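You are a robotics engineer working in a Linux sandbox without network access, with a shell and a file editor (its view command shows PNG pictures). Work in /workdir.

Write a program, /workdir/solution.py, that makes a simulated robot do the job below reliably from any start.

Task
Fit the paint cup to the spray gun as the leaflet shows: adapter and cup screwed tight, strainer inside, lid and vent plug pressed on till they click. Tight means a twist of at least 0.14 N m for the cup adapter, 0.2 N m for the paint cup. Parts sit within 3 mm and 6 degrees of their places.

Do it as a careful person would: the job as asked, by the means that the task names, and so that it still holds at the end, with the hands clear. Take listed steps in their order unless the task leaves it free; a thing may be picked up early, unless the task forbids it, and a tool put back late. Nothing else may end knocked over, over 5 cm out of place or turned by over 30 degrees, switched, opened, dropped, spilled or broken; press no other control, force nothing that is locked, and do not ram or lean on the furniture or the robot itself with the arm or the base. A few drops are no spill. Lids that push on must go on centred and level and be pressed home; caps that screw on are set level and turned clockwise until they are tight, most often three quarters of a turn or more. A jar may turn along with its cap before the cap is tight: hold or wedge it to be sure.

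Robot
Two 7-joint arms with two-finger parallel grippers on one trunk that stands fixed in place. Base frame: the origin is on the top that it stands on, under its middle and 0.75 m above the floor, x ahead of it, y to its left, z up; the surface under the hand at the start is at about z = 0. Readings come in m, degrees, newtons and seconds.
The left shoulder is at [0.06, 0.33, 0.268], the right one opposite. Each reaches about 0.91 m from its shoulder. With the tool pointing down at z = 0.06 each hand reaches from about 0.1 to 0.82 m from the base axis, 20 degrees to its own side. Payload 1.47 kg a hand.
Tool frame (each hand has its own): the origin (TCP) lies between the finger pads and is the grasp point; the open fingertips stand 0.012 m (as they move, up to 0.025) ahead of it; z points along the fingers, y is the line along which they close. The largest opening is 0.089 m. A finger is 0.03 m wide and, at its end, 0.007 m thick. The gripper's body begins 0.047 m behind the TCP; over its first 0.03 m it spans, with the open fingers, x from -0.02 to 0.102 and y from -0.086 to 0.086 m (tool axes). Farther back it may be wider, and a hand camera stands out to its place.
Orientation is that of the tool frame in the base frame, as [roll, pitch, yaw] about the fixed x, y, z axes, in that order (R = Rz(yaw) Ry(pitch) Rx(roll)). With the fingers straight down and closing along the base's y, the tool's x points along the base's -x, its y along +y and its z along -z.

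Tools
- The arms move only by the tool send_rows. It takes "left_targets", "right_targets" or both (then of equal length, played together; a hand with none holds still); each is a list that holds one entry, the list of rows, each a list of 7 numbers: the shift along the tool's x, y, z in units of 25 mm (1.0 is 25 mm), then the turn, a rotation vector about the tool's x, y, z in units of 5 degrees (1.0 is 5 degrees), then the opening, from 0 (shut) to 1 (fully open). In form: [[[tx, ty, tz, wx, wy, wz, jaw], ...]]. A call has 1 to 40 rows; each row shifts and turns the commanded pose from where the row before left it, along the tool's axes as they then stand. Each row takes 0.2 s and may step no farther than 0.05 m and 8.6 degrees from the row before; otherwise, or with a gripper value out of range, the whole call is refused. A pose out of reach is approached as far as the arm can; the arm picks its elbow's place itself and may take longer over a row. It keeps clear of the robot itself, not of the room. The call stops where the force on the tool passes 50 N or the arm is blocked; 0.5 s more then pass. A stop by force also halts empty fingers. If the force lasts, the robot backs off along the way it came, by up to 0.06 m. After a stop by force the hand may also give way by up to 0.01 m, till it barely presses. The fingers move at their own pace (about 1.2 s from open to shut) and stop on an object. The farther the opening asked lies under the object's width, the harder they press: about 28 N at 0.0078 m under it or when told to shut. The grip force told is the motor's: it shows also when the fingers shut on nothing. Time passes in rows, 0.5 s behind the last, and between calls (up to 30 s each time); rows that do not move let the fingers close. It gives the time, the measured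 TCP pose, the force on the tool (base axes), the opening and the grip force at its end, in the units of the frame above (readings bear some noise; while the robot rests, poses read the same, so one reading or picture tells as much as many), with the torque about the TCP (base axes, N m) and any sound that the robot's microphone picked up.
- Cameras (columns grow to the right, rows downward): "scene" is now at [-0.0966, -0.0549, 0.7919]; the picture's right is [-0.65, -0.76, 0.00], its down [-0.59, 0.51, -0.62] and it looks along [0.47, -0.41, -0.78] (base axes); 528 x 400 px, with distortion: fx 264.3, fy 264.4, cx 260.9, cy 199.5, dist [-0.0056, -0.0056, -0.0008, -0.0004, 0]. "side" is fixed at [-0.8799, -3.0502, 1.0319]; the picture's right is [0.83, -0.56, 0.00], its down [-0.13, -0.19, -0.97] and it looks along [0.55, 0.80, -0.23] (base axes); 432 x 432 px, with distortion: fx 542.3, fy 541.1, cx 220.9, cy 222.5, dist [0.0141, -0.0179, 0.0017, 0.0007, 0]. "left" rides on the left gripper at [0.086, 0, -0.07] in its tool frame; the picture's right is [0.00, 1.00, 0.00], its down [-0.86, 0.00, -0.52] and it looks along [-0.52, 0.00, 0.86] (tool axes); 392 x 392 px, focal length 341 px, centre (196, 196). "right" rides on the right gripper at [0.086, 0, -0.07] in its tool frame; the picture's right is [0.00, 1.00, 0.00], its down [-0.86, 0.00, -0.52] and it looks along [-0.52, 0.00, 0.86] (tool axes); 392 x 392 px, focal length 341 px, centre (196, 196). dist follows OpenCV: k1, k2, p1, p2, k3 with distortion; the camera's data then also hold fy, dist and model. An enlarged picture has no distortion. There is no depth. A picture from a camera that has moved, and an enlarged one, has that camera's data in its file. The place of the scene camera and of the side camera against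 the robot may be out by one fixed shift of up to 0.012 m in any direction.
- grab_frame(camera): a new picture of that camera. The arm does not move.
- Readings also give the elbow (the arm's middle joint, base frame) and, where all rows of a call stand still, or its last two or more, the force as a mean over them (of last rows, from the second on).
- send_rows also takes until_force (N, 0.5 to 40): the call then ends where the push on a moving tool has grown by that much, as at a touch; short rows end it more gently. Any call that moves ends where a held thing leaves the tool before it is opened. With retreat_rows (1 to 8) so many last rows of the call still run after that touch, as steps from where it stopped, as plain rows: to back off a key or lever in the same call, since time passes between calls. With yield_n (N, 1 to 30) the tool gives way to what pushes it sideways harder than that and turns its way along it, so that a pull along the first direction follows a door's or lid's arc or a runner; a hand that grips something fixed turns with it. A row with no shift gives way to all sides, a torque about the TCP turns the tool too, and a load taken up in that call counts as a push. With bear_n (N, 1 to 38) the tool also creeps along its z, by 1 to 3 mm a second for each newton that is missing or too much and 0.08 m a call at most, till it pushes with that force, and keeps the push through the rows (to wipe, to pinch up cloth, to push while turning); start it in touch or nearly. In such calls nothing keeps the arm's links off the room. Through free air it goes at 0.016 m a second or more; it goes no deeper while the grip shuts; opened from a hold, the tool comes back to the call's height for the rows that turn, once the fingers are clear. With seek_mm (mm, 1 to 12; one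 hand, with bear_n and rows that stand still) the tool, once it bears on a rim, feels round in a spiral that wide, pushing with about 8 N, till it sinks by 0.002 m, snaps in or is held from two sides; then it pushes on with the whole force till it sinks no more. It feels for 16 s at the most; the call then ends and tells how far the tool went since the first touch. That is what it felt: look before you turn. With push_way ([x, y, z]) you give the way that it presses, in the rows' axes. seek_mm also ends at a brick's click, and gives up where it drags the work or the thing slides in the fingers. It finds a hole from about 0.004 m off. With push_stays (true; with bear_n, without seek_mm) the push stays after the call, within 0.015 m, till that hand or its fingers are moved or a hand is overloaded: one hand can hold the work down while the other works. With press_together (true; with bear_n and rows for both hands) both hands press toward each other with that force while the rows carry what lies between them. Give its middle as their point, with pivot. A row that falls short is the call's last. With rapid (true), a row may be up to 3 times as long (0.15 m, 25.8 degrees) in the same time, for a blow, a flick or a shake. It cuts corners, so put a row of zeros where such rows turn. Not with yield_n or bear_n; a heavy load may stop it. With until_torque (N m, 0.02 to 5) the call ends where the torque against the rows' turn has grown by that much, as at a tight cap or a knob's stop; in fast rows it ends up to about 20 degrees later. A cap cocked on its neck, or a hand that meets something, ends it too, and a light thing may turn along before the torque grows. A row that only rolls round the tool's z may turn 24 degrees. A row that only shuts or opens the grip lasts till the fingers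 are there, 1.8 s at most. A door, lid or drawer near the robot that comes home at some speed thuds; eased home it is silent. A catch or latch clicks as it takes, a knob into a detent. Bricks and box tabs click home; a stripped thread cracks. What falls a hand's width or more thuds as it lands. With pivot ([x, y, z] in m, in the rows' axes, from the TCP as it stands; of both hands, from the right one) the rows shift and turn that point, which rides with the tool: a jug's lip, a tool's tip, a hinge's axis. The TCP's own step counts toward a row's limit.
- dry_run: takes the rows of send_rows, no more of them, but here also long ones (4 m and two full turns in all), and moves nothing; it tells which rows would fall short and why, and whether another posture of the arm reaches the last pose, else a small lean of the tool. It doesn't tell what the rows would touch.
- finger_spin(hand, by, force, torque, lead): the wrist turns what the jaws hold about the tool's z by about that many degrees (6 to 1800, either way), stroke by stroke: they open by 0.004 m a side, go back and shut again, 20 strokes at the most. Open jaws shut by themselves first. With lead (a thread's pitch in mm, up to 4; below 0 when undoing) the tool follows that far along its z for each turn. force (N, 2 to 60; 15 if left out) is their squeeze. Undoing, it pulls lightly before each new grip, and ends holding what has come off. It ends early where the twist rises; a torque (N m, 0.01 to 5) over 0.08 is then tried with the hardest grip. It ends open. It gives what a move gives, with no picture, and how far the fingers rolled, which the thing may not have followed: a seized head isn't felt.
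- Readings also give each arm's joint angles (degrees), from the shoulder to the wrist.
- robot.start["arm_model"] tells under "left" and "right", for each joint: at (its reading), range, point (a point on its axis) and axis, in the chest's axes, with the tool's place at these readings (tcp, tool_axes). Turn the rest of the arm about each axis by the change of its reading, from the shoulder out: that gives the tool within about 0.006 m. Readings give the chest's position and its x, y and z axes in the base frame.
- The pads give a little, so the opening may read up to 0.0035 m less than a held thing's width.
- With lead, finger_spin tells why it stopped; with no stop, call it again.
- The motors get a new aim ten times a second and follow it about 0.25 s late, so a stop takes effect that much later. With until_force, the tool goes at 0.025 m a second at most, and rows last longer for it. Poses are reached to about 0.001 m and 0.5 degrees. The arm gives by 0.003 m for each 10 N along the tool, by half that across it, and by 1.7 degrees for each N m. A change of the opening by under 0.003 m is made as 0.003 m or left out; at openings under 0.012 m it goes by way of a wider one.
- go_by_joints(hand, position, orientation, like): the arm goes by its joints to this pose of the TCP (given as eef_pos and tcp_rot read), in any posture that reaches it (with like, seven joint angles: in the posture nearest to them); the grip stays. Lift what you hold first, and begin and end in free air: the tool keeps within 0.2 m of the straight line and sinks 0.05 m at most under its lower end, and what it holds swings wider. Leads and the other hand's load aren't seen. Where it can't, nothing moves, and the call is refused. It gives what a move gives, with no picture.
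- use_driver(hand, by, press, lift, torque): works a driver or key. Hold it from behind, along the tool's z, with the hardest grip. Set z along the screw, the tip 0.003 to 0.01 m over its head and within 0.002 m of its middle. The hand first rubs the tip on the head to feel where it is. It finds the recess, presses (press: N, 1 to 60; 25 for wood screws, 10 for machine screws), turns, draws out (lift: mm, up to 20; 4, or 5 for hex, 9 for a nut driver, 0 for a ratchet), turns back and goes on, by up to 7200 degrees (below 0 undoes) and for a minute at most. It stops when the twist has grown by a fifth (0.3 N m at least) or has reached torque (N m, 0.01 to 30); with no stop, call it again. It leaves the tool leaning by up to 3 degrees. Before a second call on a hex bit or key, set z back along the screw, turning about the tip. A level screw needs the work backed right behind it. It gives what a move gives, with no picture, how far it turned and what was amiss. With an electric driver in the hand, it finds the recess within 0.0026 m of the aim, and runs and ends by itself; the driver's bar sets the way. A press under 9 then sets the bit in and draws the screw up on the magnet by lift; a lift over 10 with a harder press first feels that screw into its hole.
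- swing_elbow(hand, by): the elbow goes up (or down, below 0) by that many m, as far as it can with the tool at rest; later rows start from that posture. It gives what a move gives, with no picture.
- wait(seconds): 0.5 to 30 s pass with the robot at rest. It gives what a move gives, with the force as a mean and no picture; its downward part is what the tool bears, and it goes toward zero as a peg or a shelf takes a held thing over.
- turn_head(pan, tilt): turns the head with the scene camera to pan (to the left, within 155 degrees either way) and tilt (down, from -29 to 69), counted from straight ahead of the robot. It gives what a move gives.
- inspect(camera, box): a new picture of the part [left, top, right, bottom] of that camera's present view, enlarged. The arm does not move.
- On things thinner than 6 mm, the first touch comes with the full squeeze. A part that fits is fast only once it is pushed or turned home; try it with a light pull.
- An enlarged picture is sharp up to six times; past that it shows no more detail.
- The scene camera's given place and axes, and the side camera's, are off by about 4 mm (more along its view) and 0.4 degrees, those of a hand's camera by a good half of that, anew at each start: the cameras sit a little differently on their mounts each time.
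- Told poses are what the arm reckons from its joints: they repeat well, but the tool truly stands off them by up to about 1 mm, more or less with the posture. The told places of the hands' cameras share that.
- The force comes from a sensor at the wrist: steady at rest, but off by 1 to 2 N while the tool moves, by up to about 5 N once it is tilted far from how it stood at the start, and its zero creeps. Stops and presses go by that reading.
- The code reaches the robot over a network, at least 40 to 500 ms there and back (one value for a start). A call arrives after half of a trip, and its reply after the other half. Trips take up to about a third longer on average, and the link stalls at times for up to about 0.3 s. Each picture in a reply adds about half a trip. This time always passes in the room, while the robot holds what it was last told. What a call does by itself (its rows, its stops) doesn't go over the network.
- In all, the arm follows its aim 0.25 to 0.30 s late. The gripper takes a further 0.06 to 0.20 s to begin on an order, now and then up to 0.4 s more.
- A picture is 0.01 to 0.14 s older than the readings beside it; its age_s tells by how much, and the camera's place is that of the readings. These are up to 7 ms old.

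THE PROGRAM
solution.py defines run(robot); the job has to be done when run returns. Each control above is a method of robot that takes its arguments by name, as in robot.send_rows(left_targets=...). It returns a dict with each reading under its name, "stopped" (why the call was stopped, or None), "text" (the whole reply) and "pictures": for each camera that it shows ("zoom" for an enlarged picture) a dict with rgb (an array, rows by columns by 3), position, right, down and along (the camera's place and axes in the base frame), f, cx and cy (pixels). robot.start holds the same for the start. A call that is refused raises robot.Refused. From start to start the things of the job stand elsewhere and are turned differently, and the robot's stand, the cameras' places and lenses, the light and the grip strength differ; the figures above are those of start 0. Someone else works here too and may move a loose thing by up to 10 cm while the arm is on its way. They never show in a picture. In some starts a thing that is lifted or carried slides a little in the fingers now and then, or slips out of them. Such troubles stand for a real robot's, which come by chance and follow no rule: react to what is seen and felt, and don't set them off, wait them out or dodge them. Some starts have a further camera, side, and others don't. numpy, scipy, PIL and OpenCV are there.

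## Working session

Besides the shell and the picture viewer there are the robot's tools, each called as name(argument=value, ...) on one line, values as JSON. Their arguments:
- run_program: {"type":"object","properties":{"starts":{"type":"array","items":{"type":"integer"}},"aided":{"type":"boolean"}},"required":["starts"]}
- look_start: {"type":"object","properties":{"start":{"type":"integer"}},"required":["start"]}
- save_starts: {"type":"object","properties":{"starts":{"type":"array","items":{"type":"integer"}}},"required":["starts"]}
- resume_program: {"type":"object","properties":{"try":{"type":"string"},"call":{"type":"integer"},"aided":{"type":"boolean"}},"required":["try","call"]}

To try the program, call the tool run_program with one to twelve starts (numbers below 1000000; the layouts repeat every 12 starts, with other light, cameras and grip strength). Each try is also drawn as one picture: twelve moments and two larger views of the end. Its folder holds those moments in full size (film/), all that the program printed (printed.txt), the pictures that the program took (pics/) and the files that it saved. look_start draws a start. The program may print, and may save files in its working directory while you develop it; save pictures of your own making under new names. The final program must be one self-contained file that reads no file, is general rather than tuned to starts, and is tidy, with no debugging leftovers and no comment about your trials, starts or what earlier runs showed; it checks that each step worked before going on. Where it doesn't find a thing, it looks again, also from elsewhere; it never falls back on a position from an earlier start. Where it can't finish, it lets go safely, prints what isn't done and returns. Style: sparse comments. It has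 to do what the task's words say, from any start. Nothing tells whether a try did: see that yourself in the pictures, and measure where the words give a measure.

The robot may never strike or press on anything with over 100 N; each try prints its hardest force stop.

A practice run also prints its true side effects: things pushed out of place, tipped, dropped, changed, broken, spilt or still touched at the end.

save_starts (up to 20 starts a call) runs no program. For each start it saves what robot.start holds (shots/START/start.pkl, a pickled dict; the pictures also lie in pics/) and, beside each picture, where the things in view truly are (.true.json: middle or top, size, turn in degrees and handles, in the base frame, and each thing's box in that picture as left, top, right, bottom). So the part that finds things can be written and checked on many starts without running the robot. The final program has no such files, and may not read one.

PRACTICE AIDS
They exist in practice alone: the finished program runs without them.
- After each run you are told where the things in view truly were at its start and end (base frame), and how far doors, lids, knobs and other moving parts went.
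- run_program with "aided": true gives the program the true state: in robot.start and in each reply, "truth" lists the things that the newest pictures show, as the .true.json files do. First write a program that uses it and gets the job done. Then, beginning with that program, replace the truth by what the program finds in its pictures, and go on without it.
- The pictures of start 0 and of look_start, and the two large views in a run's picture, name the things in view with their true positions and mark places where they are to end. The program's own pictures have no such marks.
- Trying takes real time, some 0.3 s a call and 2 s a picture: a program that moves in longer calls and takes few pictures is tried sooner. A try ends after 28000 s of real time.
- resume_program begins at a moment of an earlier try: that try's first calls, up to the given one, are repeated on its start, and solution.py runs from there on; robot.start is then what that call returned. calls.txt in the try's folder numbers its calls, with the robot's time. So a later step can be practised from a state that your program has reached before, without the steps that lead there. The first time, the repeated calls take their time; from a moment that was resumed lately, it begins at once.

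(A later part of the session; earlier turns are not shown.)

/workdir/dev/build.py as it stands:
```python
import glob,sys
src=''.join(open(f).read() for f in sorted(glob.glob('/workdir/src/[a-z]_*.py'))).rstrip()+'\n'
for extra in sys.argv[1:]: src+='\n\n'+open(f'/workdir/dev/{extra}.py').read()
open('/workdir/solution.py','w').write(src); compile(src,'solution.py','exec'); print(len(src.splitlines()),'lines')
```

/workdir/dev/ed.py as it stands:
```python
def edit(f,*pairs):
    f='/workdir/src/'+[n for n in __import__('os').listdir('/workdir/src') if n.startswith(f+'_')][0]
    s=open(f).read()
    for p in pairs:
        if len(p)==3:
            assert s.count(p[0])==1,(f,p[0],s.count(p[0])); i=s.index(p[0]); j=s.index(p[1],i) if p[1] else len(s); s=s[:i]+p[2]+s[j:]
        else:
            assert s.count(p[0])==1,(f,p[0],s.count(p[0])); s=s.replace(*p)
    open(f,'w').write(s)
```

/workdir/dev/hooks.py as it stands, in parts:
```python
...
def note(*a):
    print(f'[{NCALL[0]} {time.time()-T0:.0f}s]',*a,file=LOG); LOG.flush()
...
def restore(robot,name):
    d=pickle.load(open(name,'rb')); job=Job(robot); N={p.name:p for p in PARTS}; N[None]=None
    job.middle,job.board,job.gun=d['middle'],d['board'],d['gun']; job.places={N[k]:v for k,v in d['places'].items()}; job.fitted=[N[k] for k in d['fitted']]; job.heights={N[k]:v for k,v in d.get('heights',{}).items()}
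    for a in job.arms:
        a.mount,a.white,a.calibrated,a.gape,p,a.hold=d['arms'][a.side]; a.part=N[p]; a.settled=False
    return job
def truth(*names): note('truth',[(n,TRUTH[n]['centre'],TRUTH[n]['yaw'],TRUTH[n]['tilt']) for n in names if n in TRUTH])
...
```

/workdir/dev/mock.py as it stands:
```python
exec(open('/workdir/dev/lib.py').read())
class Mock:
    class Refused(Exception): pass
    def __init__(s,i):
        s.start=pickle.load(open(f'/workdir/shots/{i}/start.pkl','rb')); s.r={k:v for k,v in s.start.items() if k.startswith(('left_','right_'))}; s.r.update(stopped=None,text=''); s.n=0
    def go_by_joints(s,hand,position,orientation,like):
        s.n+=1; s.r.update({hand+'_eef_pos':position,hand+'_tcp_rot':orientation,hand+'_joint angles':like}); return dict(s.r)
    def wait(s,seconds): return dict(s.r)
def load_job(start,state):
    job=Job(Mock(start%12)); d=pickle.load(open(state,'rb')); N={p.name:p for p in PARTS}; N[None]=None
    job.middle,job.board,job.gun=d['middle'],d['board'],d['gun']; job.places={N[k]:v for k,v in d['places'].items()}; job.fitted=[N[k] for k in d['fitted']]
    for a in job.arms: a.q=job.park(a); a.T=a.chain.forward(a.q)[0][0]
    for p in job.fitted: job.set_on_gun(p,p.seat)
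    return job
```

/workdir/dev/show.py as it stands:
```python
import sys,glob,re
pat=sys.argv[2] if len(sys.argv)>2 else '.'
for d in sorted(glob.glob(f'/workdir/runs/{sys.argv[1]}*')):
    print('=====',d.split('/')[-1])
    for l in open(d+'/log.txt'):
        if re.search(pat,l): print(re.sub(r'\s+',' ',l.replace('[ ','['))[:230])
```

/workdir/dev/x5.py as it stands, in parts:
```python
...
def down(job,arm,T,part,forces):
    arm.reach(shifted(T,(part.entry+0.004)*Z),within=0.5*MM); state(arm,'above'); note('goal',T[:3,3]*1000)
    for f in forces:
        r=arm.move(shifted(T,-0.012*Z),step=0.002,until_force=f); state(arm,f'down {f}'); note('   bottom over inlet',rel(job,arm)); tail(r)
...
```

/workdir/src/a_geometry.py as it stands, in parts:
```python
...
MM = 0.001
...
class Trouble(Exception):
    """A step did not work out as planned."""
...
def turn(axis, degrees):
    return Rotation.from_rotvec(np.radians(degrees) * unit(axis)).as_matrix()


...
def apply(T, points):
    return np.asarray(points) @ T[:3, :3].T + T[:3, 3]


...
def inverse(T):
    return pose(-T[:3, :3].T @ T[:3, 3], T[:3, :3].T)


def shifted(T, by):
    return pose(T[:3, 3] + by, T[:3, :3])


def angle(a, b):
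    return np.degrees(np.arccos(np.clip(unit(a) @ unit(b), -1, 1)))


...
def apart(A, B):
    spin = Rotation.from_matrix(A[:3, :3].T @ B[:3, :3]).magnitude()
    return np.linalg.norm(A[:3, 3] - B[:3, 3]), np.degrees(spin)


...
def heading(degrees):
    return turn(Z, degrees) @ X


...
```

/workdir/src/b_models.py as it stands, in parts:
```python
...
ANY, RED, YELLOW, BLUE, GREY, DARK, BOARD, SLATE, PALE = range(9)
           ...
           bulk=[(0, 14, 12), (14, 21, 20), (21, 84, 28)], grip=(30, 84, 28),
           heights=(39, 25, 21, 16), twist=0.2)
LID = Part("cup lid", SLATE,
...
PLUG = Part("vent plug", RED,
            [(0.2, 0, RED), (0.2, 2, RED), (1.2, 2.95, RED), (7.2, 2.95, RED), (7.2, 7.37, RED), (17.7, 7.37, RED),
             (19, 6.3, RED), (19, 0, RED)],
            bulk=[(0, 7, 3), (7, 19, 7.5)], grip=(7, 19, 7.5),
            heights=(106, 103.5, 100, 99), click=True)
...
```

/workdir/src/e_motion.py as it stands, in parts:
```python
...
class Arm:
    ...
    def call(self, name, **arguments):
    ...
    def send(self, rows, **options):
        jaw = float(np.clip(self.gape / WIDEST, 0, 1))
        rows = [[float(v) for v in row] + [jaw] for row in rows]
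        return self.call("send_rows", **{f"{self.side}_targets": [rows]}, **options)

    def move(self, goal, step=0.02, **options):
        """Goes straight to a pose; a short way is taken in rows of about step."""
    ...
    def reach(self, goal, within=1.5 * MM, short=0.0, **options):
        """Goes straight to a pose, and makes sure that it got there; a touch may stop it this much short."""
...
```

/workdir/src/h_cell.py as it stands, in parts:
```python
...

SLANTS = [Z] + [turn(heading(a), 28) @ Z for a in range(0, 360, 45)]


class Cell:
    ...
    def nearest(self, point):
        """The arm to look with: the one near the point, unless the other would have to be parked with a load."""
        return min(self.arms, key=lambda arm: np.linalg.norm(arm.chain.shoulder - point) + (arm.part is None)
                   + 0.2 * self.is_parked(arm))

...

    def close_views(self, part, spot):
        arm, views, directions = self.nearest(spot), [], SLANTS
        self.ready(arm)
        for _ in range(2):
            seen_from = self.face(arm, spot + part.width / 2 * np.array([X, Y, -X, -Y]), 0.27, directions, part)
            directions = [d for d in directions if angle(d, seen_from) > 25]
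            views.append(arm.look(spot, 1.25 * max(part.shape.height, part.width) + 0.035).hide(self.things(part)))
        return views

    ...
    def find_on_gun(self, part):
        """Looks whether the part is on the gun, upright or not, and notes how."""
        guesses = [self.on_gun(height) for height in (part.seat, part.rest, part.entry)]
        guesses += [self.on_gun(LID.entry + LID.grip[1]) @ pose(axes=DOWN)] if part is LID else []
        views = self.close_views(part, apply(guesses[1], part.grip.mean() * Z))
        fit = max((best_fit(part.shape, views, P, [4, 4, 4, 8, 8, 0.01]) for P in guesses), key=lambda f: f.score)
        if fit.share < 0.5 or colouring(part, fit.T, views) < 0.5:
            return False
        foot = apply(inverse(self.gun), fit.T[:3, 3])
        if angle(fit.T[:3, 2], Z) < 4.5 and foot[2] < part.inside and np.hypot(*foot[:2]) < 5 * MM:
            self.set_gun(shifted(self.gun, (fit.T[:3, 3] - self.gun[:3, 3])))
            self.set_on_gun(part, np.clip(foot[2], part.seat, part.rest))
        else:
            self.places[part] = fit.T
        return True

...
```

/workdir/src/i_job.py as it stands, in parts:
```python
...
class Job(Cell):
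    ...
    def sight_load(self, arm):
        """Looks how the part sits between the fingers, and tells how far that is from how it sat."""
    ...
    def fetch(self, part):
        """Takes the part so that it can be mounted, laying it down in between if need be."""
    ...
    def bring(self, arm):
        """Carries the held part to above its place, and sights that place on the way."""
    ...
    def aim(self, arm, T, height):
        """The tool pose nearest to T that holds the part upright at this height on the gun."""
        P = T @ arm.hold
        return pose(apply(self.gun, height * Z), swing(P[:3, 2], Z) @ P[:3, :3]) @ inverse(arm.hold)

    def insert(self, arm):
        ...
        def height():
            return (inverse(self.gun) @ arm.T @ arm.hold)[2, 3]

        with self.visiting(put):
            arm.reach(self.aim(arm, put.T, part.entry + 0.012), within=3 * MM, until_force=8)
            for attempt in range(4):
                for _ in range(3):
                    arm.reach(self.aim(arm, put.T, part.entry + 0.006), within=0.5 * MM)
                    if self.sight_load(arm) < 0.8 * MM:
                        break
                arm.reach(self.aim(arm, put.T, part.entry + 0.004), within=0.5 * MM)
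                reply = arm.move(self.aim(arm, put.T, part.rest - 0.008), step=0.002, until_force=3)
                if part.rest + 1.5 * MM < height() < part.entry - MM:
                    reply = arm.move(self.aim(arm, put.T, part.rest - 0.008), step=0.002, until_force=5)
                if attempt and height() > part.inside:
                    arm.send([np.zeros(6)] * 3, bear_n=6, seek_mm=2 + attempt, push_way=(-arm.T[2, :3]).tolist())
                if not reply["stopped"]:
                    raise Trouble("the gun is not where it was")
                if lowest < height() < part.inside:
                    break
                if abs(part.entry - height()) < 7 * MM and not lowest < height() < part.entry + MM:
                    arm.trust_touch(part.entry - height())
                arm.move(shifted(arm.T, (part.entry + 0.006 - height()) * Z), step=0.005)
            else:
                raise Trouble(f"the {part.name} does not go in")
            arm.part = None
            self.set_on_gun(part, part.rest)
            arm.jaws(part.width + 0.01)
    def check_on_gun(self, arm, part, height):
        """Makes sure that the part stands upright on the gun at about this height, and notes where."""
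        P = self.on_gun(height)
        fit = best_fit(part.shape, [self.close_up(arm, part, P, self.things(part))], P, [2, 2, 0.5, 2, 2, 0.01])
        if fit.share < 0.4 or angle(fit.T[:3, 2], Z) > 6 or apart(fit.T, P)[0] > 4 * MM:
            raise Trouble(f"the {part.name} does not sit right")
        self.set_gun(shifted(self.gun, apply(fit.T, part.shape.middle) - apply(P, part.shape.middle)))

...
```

```bash
cd /workdir && cat > dev/x8.py <<'E'
def run(robot):
    job=restore(robot,'/workdir/runs/022_start18/s309.pkl'); part=PLUG
    arm=job.fetch(part); put=job.bring(arm)
    def where(): return (inverse(job.gun)@arm.T@arm.hold)[:3,3]*1000
    arm.reach(job.aim(arm,put.T,part.entry+0.012),within=3*MM,until_force=8)
    for mode in 'ABCD':
      for off in ((0,0),(1.2,0),(-1.2,0),(0,1.2),(0,-1.2)):
        arm.reach(job.aim(arm,put.T,part.entry+0.006),within=.5*MM)
        if off==(0,0): job.sight_load(arm)
        o=np.array([*off,0])*MM
        arm.reach(shifted(job.aim(arm,put.T,part.entry+0.004),o),within=.5*MM)
        f0=arm.call('wait',seconds=.5)[arm.side+'_ft_force']
        arm.move(shifted(job.aim(arm,put.T,part.rest-.008),o),step=.002,until_force=3)
        a=where(); down=(-arm.T[2,:3])
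        if mode=='A': arm.send([np.zeros(6)]*10,bear_n=8,push_way=down.tolist())
        if mode=='B': arm.send([[*(down*.004),0,0,0]]*10,bear_n=8,yield_n=1.5,push_way=down.tolist())
        if mode=='C':
            pts=np.array([r*heading(k*60) for k,r in enumerate([0]+[1.0]*12+[0])])*MM
            arm.send([[*(d@arm.T[:3,:3]/.025),0,0,0] for d in np.diff(pts,axis=0)],bear_n=6,push_way=down.tolist())
        if mode=='D': arm.send([np.zeros(6)]*3,bear_n=6,seek_mm=1.5,push_way=down.tolist())
        note('TRIAL',mode,off,a,'->',where(),'F',arm.force-f0); truth('spray gun','cup lid')
        arm.move(shifted(arm.T,(part.entry+0.006-where()[2]*MM)*Z),step=.005)
E
python dev/build.py x8 hooks; cat dev/o1.txt
```

```text
2031 lines
```

resume_program(try="022_start18", call=309, aided=true)

```text
start 18: the program ran to its end; ended at 925 s after 210 calls; force stops 0; side effects: gun vent is still touched; picture: runs/023_start18/film.png
truly, at the start (base frame, m): spray gun middle [0.326, -0.292, 0.098], turned 150.0 degrees; paint strainer middle [0.249, -0.163, 0.025], turned -134.0 degrees; cup adapter middle [0.3, -0.183, 0.027], turned -86.0 degrees; paint cup middle [0.34, -0.574, 0.028], turned 95.0 degrees; vent plug middle [0.194, -0.268, 0.02], turned -86.0 degrees; desk calendar middle [0.565, 0.095, 0.064], turned 94.0 degrees; webcam middle [0.351, 0.108, 0.044], turned 90.0 degrees; spray gun leaflet middle [0.648, -0.25, 0.133], turned -90.0 degrees; computer monitor power button middle [0.491, 0.303, 0.084], slid to -0.0 (shut 0.0, open 0.004); computer mouse middle [0.465, 0.27, 0.019], turned 170.0 degrees; portable hard drive middle [0.29, 0.24, 0.011], turned 98.0 degrees
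truly, at the end (base frame, m): spray gun middle [0.328, -0.293, 0.098], turned 148.0 degrees; cup adapter middle [0.34, -0.301, 0.185], turned -155.0 degrees; paint cup middle [0.34, -0.301, 0.234], turned 150.0 degrees; cup lid middle [0.34, -0.301, 0.275], turned 16.0 degrees; vent plug middle [0.341, -0.303, 0.294], turned 97.0 degrees; spray gun board middle [0.263, -0.313, 0.015], turned -86.0 degrees; purple tape roll middle [0.511, -0.432, 0.023], turned 90.0 degrees; spray gun leaflet middle [0.648, -0.25, 0.133], turned -90.0 degrees
truly, parts that move: computer monitor power button slides from 0 (shut) to 4 (open) mm: -0 at the start, -0 to -0 on the way, -0 at the end
```

```bash
cd /workdir && python dev/show.py 023 'TRIAL|truth|err|held|sight_stack|text' | cut -c1-200; cat dev/o1.txt
```

```text
===== 023_start18
[10 638s] err [0.21 0.06 0.04] tilt 0.3 0 
[18 648s] fit 2 held share 0.81 [0.81] [194.7 -268.42 70.03] z[0. 0.01 1. ] moved [-0.05 -0.01 0. ] [-0.01 0.27 0. ] 
[18 648s] err [0.71 -0.32 0.63] tilt 0.6 0 0.6s 
[26 665s] fit 3 held share 0.82 [0.82] [340.16 -300.25 335.65] z[-0. 0. 1.] moved [0.3 0.09 -0.07] [0.01 -0.33 -0. ] 
[26 665s] err [0.15 -0.22 0.25] tilt 0.2 0 0.6s 
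[29 668s] fit 4 sight_stack share 0.76 [0.76] [339.45 -300.24 176.01] z[-0. 0. 1.] moved [-0.12 0.38 0.01] [-0.01 -0.01 -0. ] 
[30 670s] fit 5 held share 0.85 [0.85] [344.97 -319.77 317.5 ] z[-0. 0. 1.] moved [-0. 0. -0.06] [-0. -0.09 0. ] 
[30 670s] err [-0.05 0.28 0.1 ] tilt 0.3 0 0.6s 
[36 680s] fit 6 held share 0.80 [0.8] [339.52 -300.2 288.42] z[0. 0. 1.] moved [-0.04 0.07 -0.07] [0.01 -0.07 -0. ] 
[36 680s] err [-0.45 -0.19 0.02] tilt 0.2 0 0.6s 
[42 693s] TRIAL A (0, 0) [-0.04 0.04 101.02] -> [-0.42 0.05 100.83] F [-0.1 0.2 9.2] 
[42 693s] truth [('spray gun', [0.327, -0.292, 0.098], 147.0, 0), ('cup lid', [0.34, -0.3, 0.275], 16.0, 0)] 
[48 706s] TRIAL A (1.2, 0) [-1.2 -0.29 104.83] -> [-0.99 -0.68 100.95] F [-2. 0.4 8.1] 
[48 706s] truth [('spray gun', [0.327, -0.292, 0.098], 147.0, 0), ('cup lid', [0.341, -0.3, 0.275], 16.0, 0)] 
[56 720s] TRIAL A (-1.2, 0) [ 0.56 0.57 105.03] -> [ 0.28 0.06 100.75] F [0.8 -0.1 9.3] 
[56 720s] truth [('spray gun', [0.327, -0.292, 0.098], 147.0, 0), ('cup lid', [0.34, -0.3, 0.275], 16.0, 0)] 
[65 737s] TRIAL A (0, 1.2) [-0.18 -0.65 101.01] -> [-0.55 -0.89 100.65] F [-0.8 -0.4 9.1] 
[65 737s] truth [('spray gun', [0.327, -0.292, 0.098], 147.0, 0), ('cup lid', [0.34, -0.3, 0.275], 16.0, 0)] 
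[73 752s] TRIAL A (0, -1.2) [-0.64 0.23 104.55] -> [-0.54 0.65 100.95] F [-0.1 3.3 7.7] 
[73 752s] truth [('spray gun', [0.327, -0.292, 0.098], 147.0, 0), ('cup lid', [0.34, -0.301, 0.275], 16.0, 0)] 
[79 760s] fit 7 held share 0.80 [0.8] [339.02 -300.15 287.85] z[-0. 0.01 1. ] moved [-0.14 -0.15 -0.08] [-0.02 -0.01 0. ] 
[79 760s] err [0. -0.07 0.45] tilt 0.5 1 0.6s 
[85 773s] TRIAL B (0, 0) [ 0.18 0.37 100.89] -> [ 0.02 0.3 100.72] F [0.3 0.1 9.2] 
[85 773s] truth [('spray gun', [0.327, -0.292, 0.098], 147.0, 0), ('cup lid', [0.34, -0.3, 0.275], 16.0, 0)] 
[95 792s] TRIAL B (1.2, 0) [-1.01 -0.94 104.62] -> [-0.9 -0.43 100.83] F [-0.6 0.1 7.2] 
[95 792s] truth [('spray gun', [0.327, -0.292, 0.098], 147.0, 0), ('cup lid', [0.34, -0.301, 0.275], 16.0, 0)] 
[103 808s] TRIAL B (-1.2, 0) [ 0.54 0.08 101. ] -> [ 0.4 -0.01 100.81] F [0. 0. 8.9] 
[103 808s] truth [('spray gun', [0.327, -0.292, 0.098], 147.0, 0), ('cup lid', [0.34, -0.3, 0.275], 16.0, 0)] 
[111 823s] TRIAL B (0, 1.2) [-0.06 -0.81 104.57] -> [-0.03 -0.36 100.91] F [0.2 -0.1 7.4] 
[111 823s] truth [('spray gun', [0.327, -0.292, 0.098], 147.0, 0), ('cup lid', [0.34, -0.3, 0.275], 16.0, 0)] 
[119 838s] TRIAL B (0, -1.2) [-0.4 0.64 104.78] -> [-0.99 0.36 100.8 ] F [-1.4 1.5 9.8] 
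[119 838s] truth [('spray gun', [0.327, -0.292, 0.098], 147.0, 0), ('cup lid', [0.34, -0.301, 0.275], 16.0, 0)] 
[123 844s] fit 8 held share 0.80 [0.8] [339.03 -300.89 287.94] z[0. 0.01 1. ] moved [-0.1 -0.04 -0.07] [-0.01 -0.02 0. ] 
[123 844s] err [0.06 0.18 0.54] tilt 0.4 0 0.6s 
[129 858s] TRIAL C (0, 0) [-0.17 -0.35 101.05] -> [-0.88 -0.09 101.05] F [-0.2 0.4 5. ] 
[129 858s] truth [('spray gun', [0.327, -0.292, 0.098], 147.0, 0), ('cup lid', [0.34, -0.3, 0.275], 16.0, 0)] 
[137 875s] TRIAL C (1.2, 0) [-0.81 -0.29 101.18] -> [-1.1 -0.66 101.09] F [-1.2 -0.6 5.1] 
[137 875s] truth [('spray gun', [0.328, -0.292, 0.098], 147.0, 0), ('cup lid', [0.34, -0.3, 0.275], 16.0, 0)] 
[146 894s] TRIAL C (-1.2, 0) [ 0.21 0.27 104.84] -> [ 0.38 0.38 100.96] F [1.6 -0.2 4.9] 
[146 894s] truth [('spray gun', [0.327, -0.292, 0.098], 147.0, 0), ('cup lid', [0.34, -0.301, 0.275], 16.0, 0)] 
[155 910s] TRIAL C (0, 1.2) [ 0. -0.65 104.85] -> [-0.43 -0.73 100.88] F [-0.5 -0.4 7.4] 
[155 910s] truth [('spray gun', [0.327, -0.292, 0.098], 147.0, 0), ('cup lid', [0.34, -0.3, 0.275], 16.0, 0)] 
[163 926s] TRIAL C (0, -1.2) [-0.88 0.54 104.71] -> [-0.86 0.45 101.07] F [-0.8 1.1 5.7] 
[163 926s] truth [('spray gun', [0.327, -0.292, 0.098], 147.0, 0), ('cup lid', [0.34, -0.301, 0.275], 16.0, 0)] 
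[168 933s] fit 9 held share 0.81 [0.81] [339.03 -300.08 288.09] z[0. -0.01 1. ] moved [-0.03 -0.02 -0.07] [-0. -0.06 0. ] 
[168 934s] err [0.05 -0.14 0.69] tilt 0.4 0 0.7s 
[174 977s] text: time: 820.4 | the right tool went since the first touch: [-0.0009, -0.0004, 0.0001] 
[174 977s] TRIAL D (0, 0) [-0.28 0.62 101.31] -> [-0.12 1.08 101.23] F [2.9 2.2 4. ] 
[174 977s] truth [('spray gun', [0.327, -0.293, 0.098], 147.0, 0), ('cup lid', [0.34, -0.301, 0.275], 16.0, 0)] 
[182 1022s] text: time: 845.4 | the right tool went since the first touch: [0.0006, 0.0005, -0.0031] 
[182 1022s] TRIAL D (1.2, 0) [-1.06 -0.61 104.83] -> [-1.47 -0.71 101.16] F [-2.3 -1.2 7.5] 
[182 1022s] truth [('spray gun', [0.328, -0.293, 0.098], 147.0, 0), ('cup lid', [0.341, -0.301, 0.275], 16.0, 0)] 
[192 1068s] text: time: 872.0 | the right tool went since the first touch: [0.0001, 0.0003, -0.0039] 
[192 1068s] TRIAL D (-1.2, 0) [ 0.16 0.76 105.3 ] -> [ 0. 0.01 101.04] F [0.5 -1.1 5.6] 
[192 1068s] truth [('spray gun', [0.327, -0.293, 0.098], 147.0, 0), ('cup lid', [0.34, -0.301, 0.275], 16.0, 0)] 
[200 1114s] text: time: 897.6 | the right tool went since the first touch: [-0.0006, -0.0005, -0.0001] 
[200 1114s] TRIAL D (0, 1.2) [-0.45 -0.39 105.03] -> [-0.17 -0.35 101.16] F [1.2 0. 7.8] 
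[200 1114s] truth [('spray gun', [0.328, -0.292, 0.098], 148.0, 0), ('cup lid', [0.34, -0.3, 0.275], 16.0, 0)] 
[209 1164s] text: time: 923.8 | the right tool went since the first touch: [0.0003, -0.0004, 0.0] 
[209 1164s] TRIAL D (0, -1.2) [-1.01 0.12 101.15] -> [-1.47 0.64 101.07] F [-0.5 1.7 5.3] 
[209 1164s] truth [('spray gun', [0.328, -0.293, 0.098], 148.0, 0), ('cup lid', [0.34, -0.301, 0.275], 16.0, 0)] 
cup adapter 101 share [0.56 0.69] | still: lat [0.2 0.4 0.9] ax [0.2 0.4 1.9] tilt [0.2 0.5 1.6] slid0.05 | slid: lat [0.3 0.7 1.5] ax [0.4 1.1 2. ] tilt [0.3 0.9 1.9]
     [('4f10', [0.2, 1.4, 1.5]), ('4f11', [0.9, 1.0, 1.0]), ('19f12', [0.1, 1.0, 0.1]), ('12f12', [0.1, 0.9, 0.4])]
paint strainer 88 share [0.51 0.85] | still: lat [0.2 0.5 4.5] ax [0.3 0.5 5.9] tilt [ 0.3  0.6 15.4] slid0.02 | slid: lat [0.3 0.8 2.7] ax [ 0.6  1.5 11.6] tilt [ 0.3  1.2 17.5]
     [('15f17', [4.5, 2.4, 2.7]), ('17f16', [0.6, 0.7, 1.6]), ('16f16', [1.4, 0.8, 1.3]), ('16f18', [0.1, 1.3, 1.3])]
paint cup 86 share [0.51 0.79] | still: lat [0.2 0.7 1.2] ax [0.4 0.8 1.3] tilt [0.1 0.3 0.8] slid0.30 | slid: lat [0.2 0.7 1.6] ax [0.4 0.9 2.7] tilt [0.  0.2 1.1]
     [('18f25', [0.4, 1.6, 1.5]), ('13f23', [1.2, 1.2, 1.2]), ('8f53', [1.0, 1.1, 0.9]), ('18f28', [0.1, 1.0, 1.1])]
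cup lid 81 share [0.7  0.84] | still: lat [0.2 0.5 1.1] ax [0.3 0.6 0.8] tilt [0.3 0.9 1.7] slid0.10 | slid: lat [0.2 0.7 1.6] ax [0.4 0.8 1.8] tilt [0.1 0.8 3.7]
     [('23f35', [0.5, 1.6, 0.5]), ('4f33', [0.2, 1.4, 1.3]), ('4f37', [1.1, 1.1, 1.2]), ('19f38', [0.9, 1.0, 0.7])]
vent plug 79 share [0.41 0.85] | still: lat [0.2 0.9 1.4] ax [0.2 1.5 2.6] tilt [0.2 0.5 3.9] slid0.19 | slid: lat [0.5 1.1 2.1] ax [0.6 1.7 2.7] tilt [0.1 0.5 7.4]
     [('5f66', [0.5, 0.7, 2.1]), ('5f61', [1.4, 1.3, 1.3]), ('12f51', [1.1, 1.3, 1.1]), ('19f47', [1.2, 1.2, 1.3])]
```

```bash
cd /workdir && python - <<'E'
exec(open('dev/ed.py').read())
edit('b',("heights=(39, 25, 21, 16)","heights=(39, 27, 21, 16)"))
edit('i',('''                reply = arm.move(self.aim(arm, put.T, part.rest - 0.008), step=0.002, until_force=3)
''','''                if lowest < height() < part.inside:
''','''                if not arm.move(self.aim(arm, put.T, part.rest - 0.008), step=0.002, until_force=3)["stopped"]:
                    raise Trouble("the gun is not where it was")
                down = (-arm.T[2, :3]).tolist()
                if part.rest + 1.5 * MM < height() < part.entry + 0.5 * MM:
                    arm.send([np.zeros(6)] * 8, bear_n=8, push_way=down)
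                if attempt and height() > part.inside:
                    arm.send([np.zeros(6)] * 3, bear_n=6, seek_mm=1 + attempt, push_way=down)
'''),
('''P, [2, 2, 0.5, 2, 2, 0.01])
        if fit.share < 0.4 or angle(fit.T[:3, 2], Z) > 6 or apart(fit.T, P)[0] > 4 * MM:''','''P, [3, 3, 0.5, 2, 2, 0.01])
        if fit.share < 0.4 or angle(fit.T[:3, 2], Z) > 6 or apart(fit.T, P)[0] > 7 * MM:'''))
edit('h',('''SLANTS = [Z] + [turn(heading(a), 28) @ Z for a in range(0, 360, 45)]
''','''SLANTS = [Z] + [turn(heading(a), 28) @ Z for a in range(0, 360, 45)]
SIDES = [turn(heading(a), 45) @ Z for a in range(0, 360, 45)]
'''),
('''    def close_views(self, part, spot):
        arm, views, directions = self.nearest(spot), [], SLANTS
''','''    def close_views(self, part, spot, directions=SLANTS, parallax=25):
        arm, views = self.nearest(spot), []
'''),("if angle(d, seen_from) > 25]","if angle(d, seen_from) > parallax]"),
("self.close_views(part, apply(guesses[1], part.grip.mean() * Z))","self.close_views(part, apply(guesses[1], part.grip.mean() * Z), SIDES, 50)"),
("[4, 4, 4, 8, 8, 0.01]","[5, 5, 3, 8, 8, 0.01]"))
E
cat dev/t13.py | head -30; cat dev/o2.txt; grep -v -E '^\[[0-9]+ [0-9]+s\] +(err|colour)' runs/022_start22/log.txt | grep -n -E 'grasp|rescue|id_|TROUBLE|saved|done' | cut -c1-230 | head -60
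```

```text
exec(open('/workdir/dev/mock.py').read())
def d(r): return r and f'{r.cost:.2f} {r.pick.arm.side} {"SKEW " if abs(r.hold[1,2])>.1 else ""}lean {r.lean[0]:.0f} spin {r.lean[1]:.0f} hold {r.hold[:3,3]*1000} gape {r.gape*1000:.0f} pick {r.pick.cost:.2f} tilt {angle(r.pick.T[:3,2],-Z):.0f}'
def fetch(job,part,verbose=True):
    for k in range(4):
        t=time.time(); g=job.plan(part,spun(job.on_gun(part.rest)),MOUNTING_LEANS)
        if verbose: print(part.name[-7:],round(angle(job.places[part][:3,2],Z)),d(g),f'{time.time()-t:.1f}s')
        if g: return k,g.cost
        t=time.time(); g=job.plan_relay(part)
        if verbose: print('   relay',d(g),f'{time.time()-t:.1f}s')
        if not g: return None
        P=job.places.pop(part); put=plan_put(g.pick.arm,part,g.hold,g.goals,job.obstacles(g.pick.arm),g.gape)
        job.places[part]=put.T@g.hold if put else P
        if verbose: print('   to',(inverse(job.board)@job.places[part])[:3,3]*1000)
if __name__=='__main__':
 for f in sys.argv[2:]:
  for run in sorted(glob.glob(f'runs/{f}*')):
    n=int(run.split('start')[1]); st=sorted(glob.glob(run+'/s*.pkl'),key=lambda s:int(s.split('/s')[-1][:-4]))[0]
    job=load_job(n,st); print('==',run)
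    for k,part in enumerate(PARTS):
        if part not in job.places: print('missing',part.name); continue
        if str(k) in sys.argv[1]: fetch(job,part)
        job.fitted.append(part); job.set_on_gun(part,part.seat)
cup adapter 101 share [0.56 0.69] | still: lat [0.2 0.4 0.9] ax [0.2 0.4 1.9] tilt [0.2 0.5 1.6] slid0.02 | slid: lat [0.3 0.7 1.4] ax [0.4 1.1 2. ] tilt [0.3 1.  2. ]
     [('4f10', [0.2, 1.4, 1.4]), ('13f10', [0.2, 1.3, 0.2]), ('1f10', [0.1, 1.0, 0.2]), ('4f11', [0.9, 1.0, 1.0])]
paint strainer 88 share [0.51 0.84] | still: lat [0.2 0.5 1.4] ax [0.3 0.5 1.7] tilt [0.3 0.6 3. ] slid0.01 | slid: lat [0.4 0.9 1.8] ax [0.6 1.6 4.2] tilt [0.3 1.4 5.3]
     [('15f17', [0.5, 0.6, 1.8]), ('3f16', [0.5, 0.0, 1.6]), ('17f16', [0.6, 0.7, 1.6]), ('4f16', [0.3, 0.1, 1.4])]
paint cup 86 share [0.51 0.79] | still: lat [0.2 0.6 1.2] ax [0.4 0.7 1.3] tilt [0.1 0.4 0.8] slid0.15 | slid: lat [0.2 0.7 1.6] ax [0.5 0.9 2.7] tilt [0.1 0.2 1.1]
     [('18f25', [0.4, 1.6, 1.0]), ('13f23', [1.2, 1.2, 1.2]), ('12f27', [0.6, 0.7, 1.1]), ('8f53', [1.0, 1.1, 0.9])]
cup lid 81 share [0.7  0.84] | still: lat [0.2 0.5 1.7] ax [0.3 0.6 0.9] tilt [0.3 0.9 1.4] slid0.04 | slid: lat [0.2 0.8 1.6] ax [0.3 0.9 1.8] tilt [0.2 0.9 5.9]
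     [('10f36', [1.7, 0.5, 1.6]), ('23f35', [0.5, 1.6, 0.5]), ('4f33', [0.2, 1.4, 1.3]), ('19f35', [0.5, 0.1, 1.3])]
vent plug 79 share [0.41 0.85] | still: lat [0.2 0.5 1.2] ax [0.2 0.6 2.6] tilt [0.2 0.5 3.9] slid0.10 | slid: lat [0.5 1.1 2.1] ax [0.5 1.7 3.3] tilt [0.1 0.6 7.4]
     [('5f66', [0.5, 0.7, 2.1]), ('19f45', [1.0, 1.6, 1.0]), ('20f55', [0.3, 1.4, 0.6]), ('12f51', [1.1, 1.3, 1.1])]
7:[49 66s] fit 1 id_pter share 0.72 [0.6  0.88] [  36.49 -137.96   33.68] z[ 0.03  0.02 -1.  ] moved [-0.79 -1.58  1.29] [ 1.28 -1.93 -0.  ]
9:[57 79s] fit 2 id_iner share 0.88 [0.85 0.9 ] [83.29 89.38  4.09] z[0.01 0.99 0.1 ] moved [ 0.58 -0.18 -0.92] [ 5.82 -0.   -0.42]
10:[67 97s] fit 3 id_cup share 0.80 [0.77 0.83] [ 183.66 -302.52   29.4 ] z[ 0.99 -0.1  -0.01] moved [0.1  1.69 1.03] [ 0.    0.42 -5.91]
11:[83 122s] fit 4 id_lid share 0.81 [0.81 0.8 ] [  86.79 -227.71    6.99] z[-0.02 -0.22  0.98] moved [-1.18 -0.84 -1.2 ] [12.74 -1.18 -0.02]
12:[98 141s] fit 5 id_plug share 0.78 [0.76 0.81] [108.56 -37.53  15.96] z[-0.74  0.67 -0.01] moved [-0.58  0.39  0.51] [-0.7  -0.41 17.81]
13:[98 141s] saved s98.pkl
14:[98 141s] grasp None 0.1s
15:[98 149s] grasp 4.38 right (np.int64(-120), np.int64(180)) hold [13.86  0.   14.39] gape 32 pick 0.27 [  17.65 -137.6    27.6 ] z[ 0.87 -0.   -0.5 ] [ 42. -30. 107. 150.  -7.  71. 143.] 5.4s
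18:[119 177s] == done pick cup adapter
23:[126 210s] follow TROUBLE the right arm left its way (None)
25:[137 231s] == done lay
26:[146 240s] fit 8 id_pter share 0.59 [0.58 0.59] [ 295.01 -225.22   10.88] z[-0.01 -1.    0.01] moved [-0.85  0.25 -1.24] [-0.37  0.   -0.36]
27:[146 242s] grasp 3.44 left (np.int64(90), np.int64(180)) hold [-24.4    0.    18.39] gape 39 pick 0.51 [ 294.86 -249.61   30.62] z[-0.  0. -1.] [ 71.  38.  -4.  86.   3.  56. -24.] 1.4s
32:[190 290s] == done pick cup adapter
41:[212 330s] == done insert
46:[230 414s] == done fasten cup adapter
47:[230 414s] saved s230.pkl
48:[230 416s] grasp 4.49 right (np.int64(90), np.int64(180)) hold [-38.2    0.    20.39] gape 18 pick 0.58 [ 83.55 125.32  28.89] z[ 0.    0.1  -0.99] [ 28.  12.  58. 136. -18.  33.  11.] 1.2s
53:[264 456s] == done pick paint strainer
60:[288 493s] == done insert
64:[303 508s] == done fasten paint strainer
65:[303 508s] saved s303.pkl
66:[303 509s] grasp 1.47 right (np.int64(60), np.int64(180)) hold [-32.56   0.    31.61] gape 70 pick 0.41 [ 227.43 -307.05   39.15] z[-0.5   0.05 -0.87] [  7. -22.  -6. 149.   2.  83.   8.] 0.4s
69:[319 528s] == done pick paint cup
84:[352 608s] == done insert
89:[367 703s] == done fasten paint cup
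90:[367 703s] saved s367.pkl
91:[367 703s] grasp None 0.5s
92:[367 704s] grasp None 0.2s
93:[367 754s] rescue None 36.7s
94:[367 754s] fetch TROUBLE the cup lid cannot be taken where it lies
98:[394 801s] fit 34 id_lid share 0.80 [0.8 0.8] [  87.14 -228.5     5.69] z[-0.03 -0.21  0.98] moved [-0.17  0.56 -2.45] [12.15 -2.02 -0.  ]
99:[394 801s] saved s394.pkl
100:[394 802s] grasp None 0.3s
101:[394 802s] grasp None 0.2s
102:[394 849s] rescue None 36.1s
103:[394 849s] fetch TROUBLE the cup lid cannot be taken where it lies
107:[421 895s] fit 35 id_lid share 0.81 [0.81 0.81] [  87.37 -228.78    6.05] z[-0.04 -0.21  0.98] moved [-0.1   0.19 -2.05] [11.98 -2.25 -0.  ]
108:[421 895s] saved s421.pkl
109:[421 896s] grasp None 0.3s
110:[421 896s] grasp None 0.2s
111:[421 937s] rescue None 36.6s
112:[421 937s] fetch TROUBLE the cup lid cannot be taken where it lies
116:[445 977s] fit 36 id_lid share 0.81 [0.81 0.8 ] [  87.32 -228.9     6.17] z[-0.04 -0.21  0.98] moved [-0.08  0.3  -1.89] [12.03 -2.19 -0.  ]
117:[445 977s] saved s445.pkl
118:[445 978s] grasp None 0.4s
119:[445 978s] grasp None 0.2s
120:[445 1017s] rescue None 38.2s
121:[445 1017s] fetch TROUBLE the cup lid cannot be taken where it lies
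127:[475 1067s] fit 37 id_lid share 0.80 [0.81 0.8 ] [  85.1  -228.9     6.28] z[-0.02 -0.21  0.98] moved [ 0.3   0.21 -1.74] [12.02 -1.02 -0.  ]
128:[475 1067s] saved s475.pkl
129:[475 1067s] grasp None 0.3s
130:[475 1067s] grasp None 0.3s
131:[475 1107s] rescue None 39.9s
132:[475 1107s] fetch TROUBLE the cup lid cannot be taken where it lies
136:[501 1148s] fit 38 id_lid share 0.81 [0.81 0.81] [  84.95 -228.75    6.27] z[-0.02 -0.21  0.98] moved [-0.7  -3.08 -1.73] [12.09 -1.05 -0.01]
137:[501 1148s] saved s501.pkl
138:[501 1148s] grasp None 0.2s
139:[501 1148s] grasp None 0.2s
140:[501 1187s] rescue None 38.4s
```

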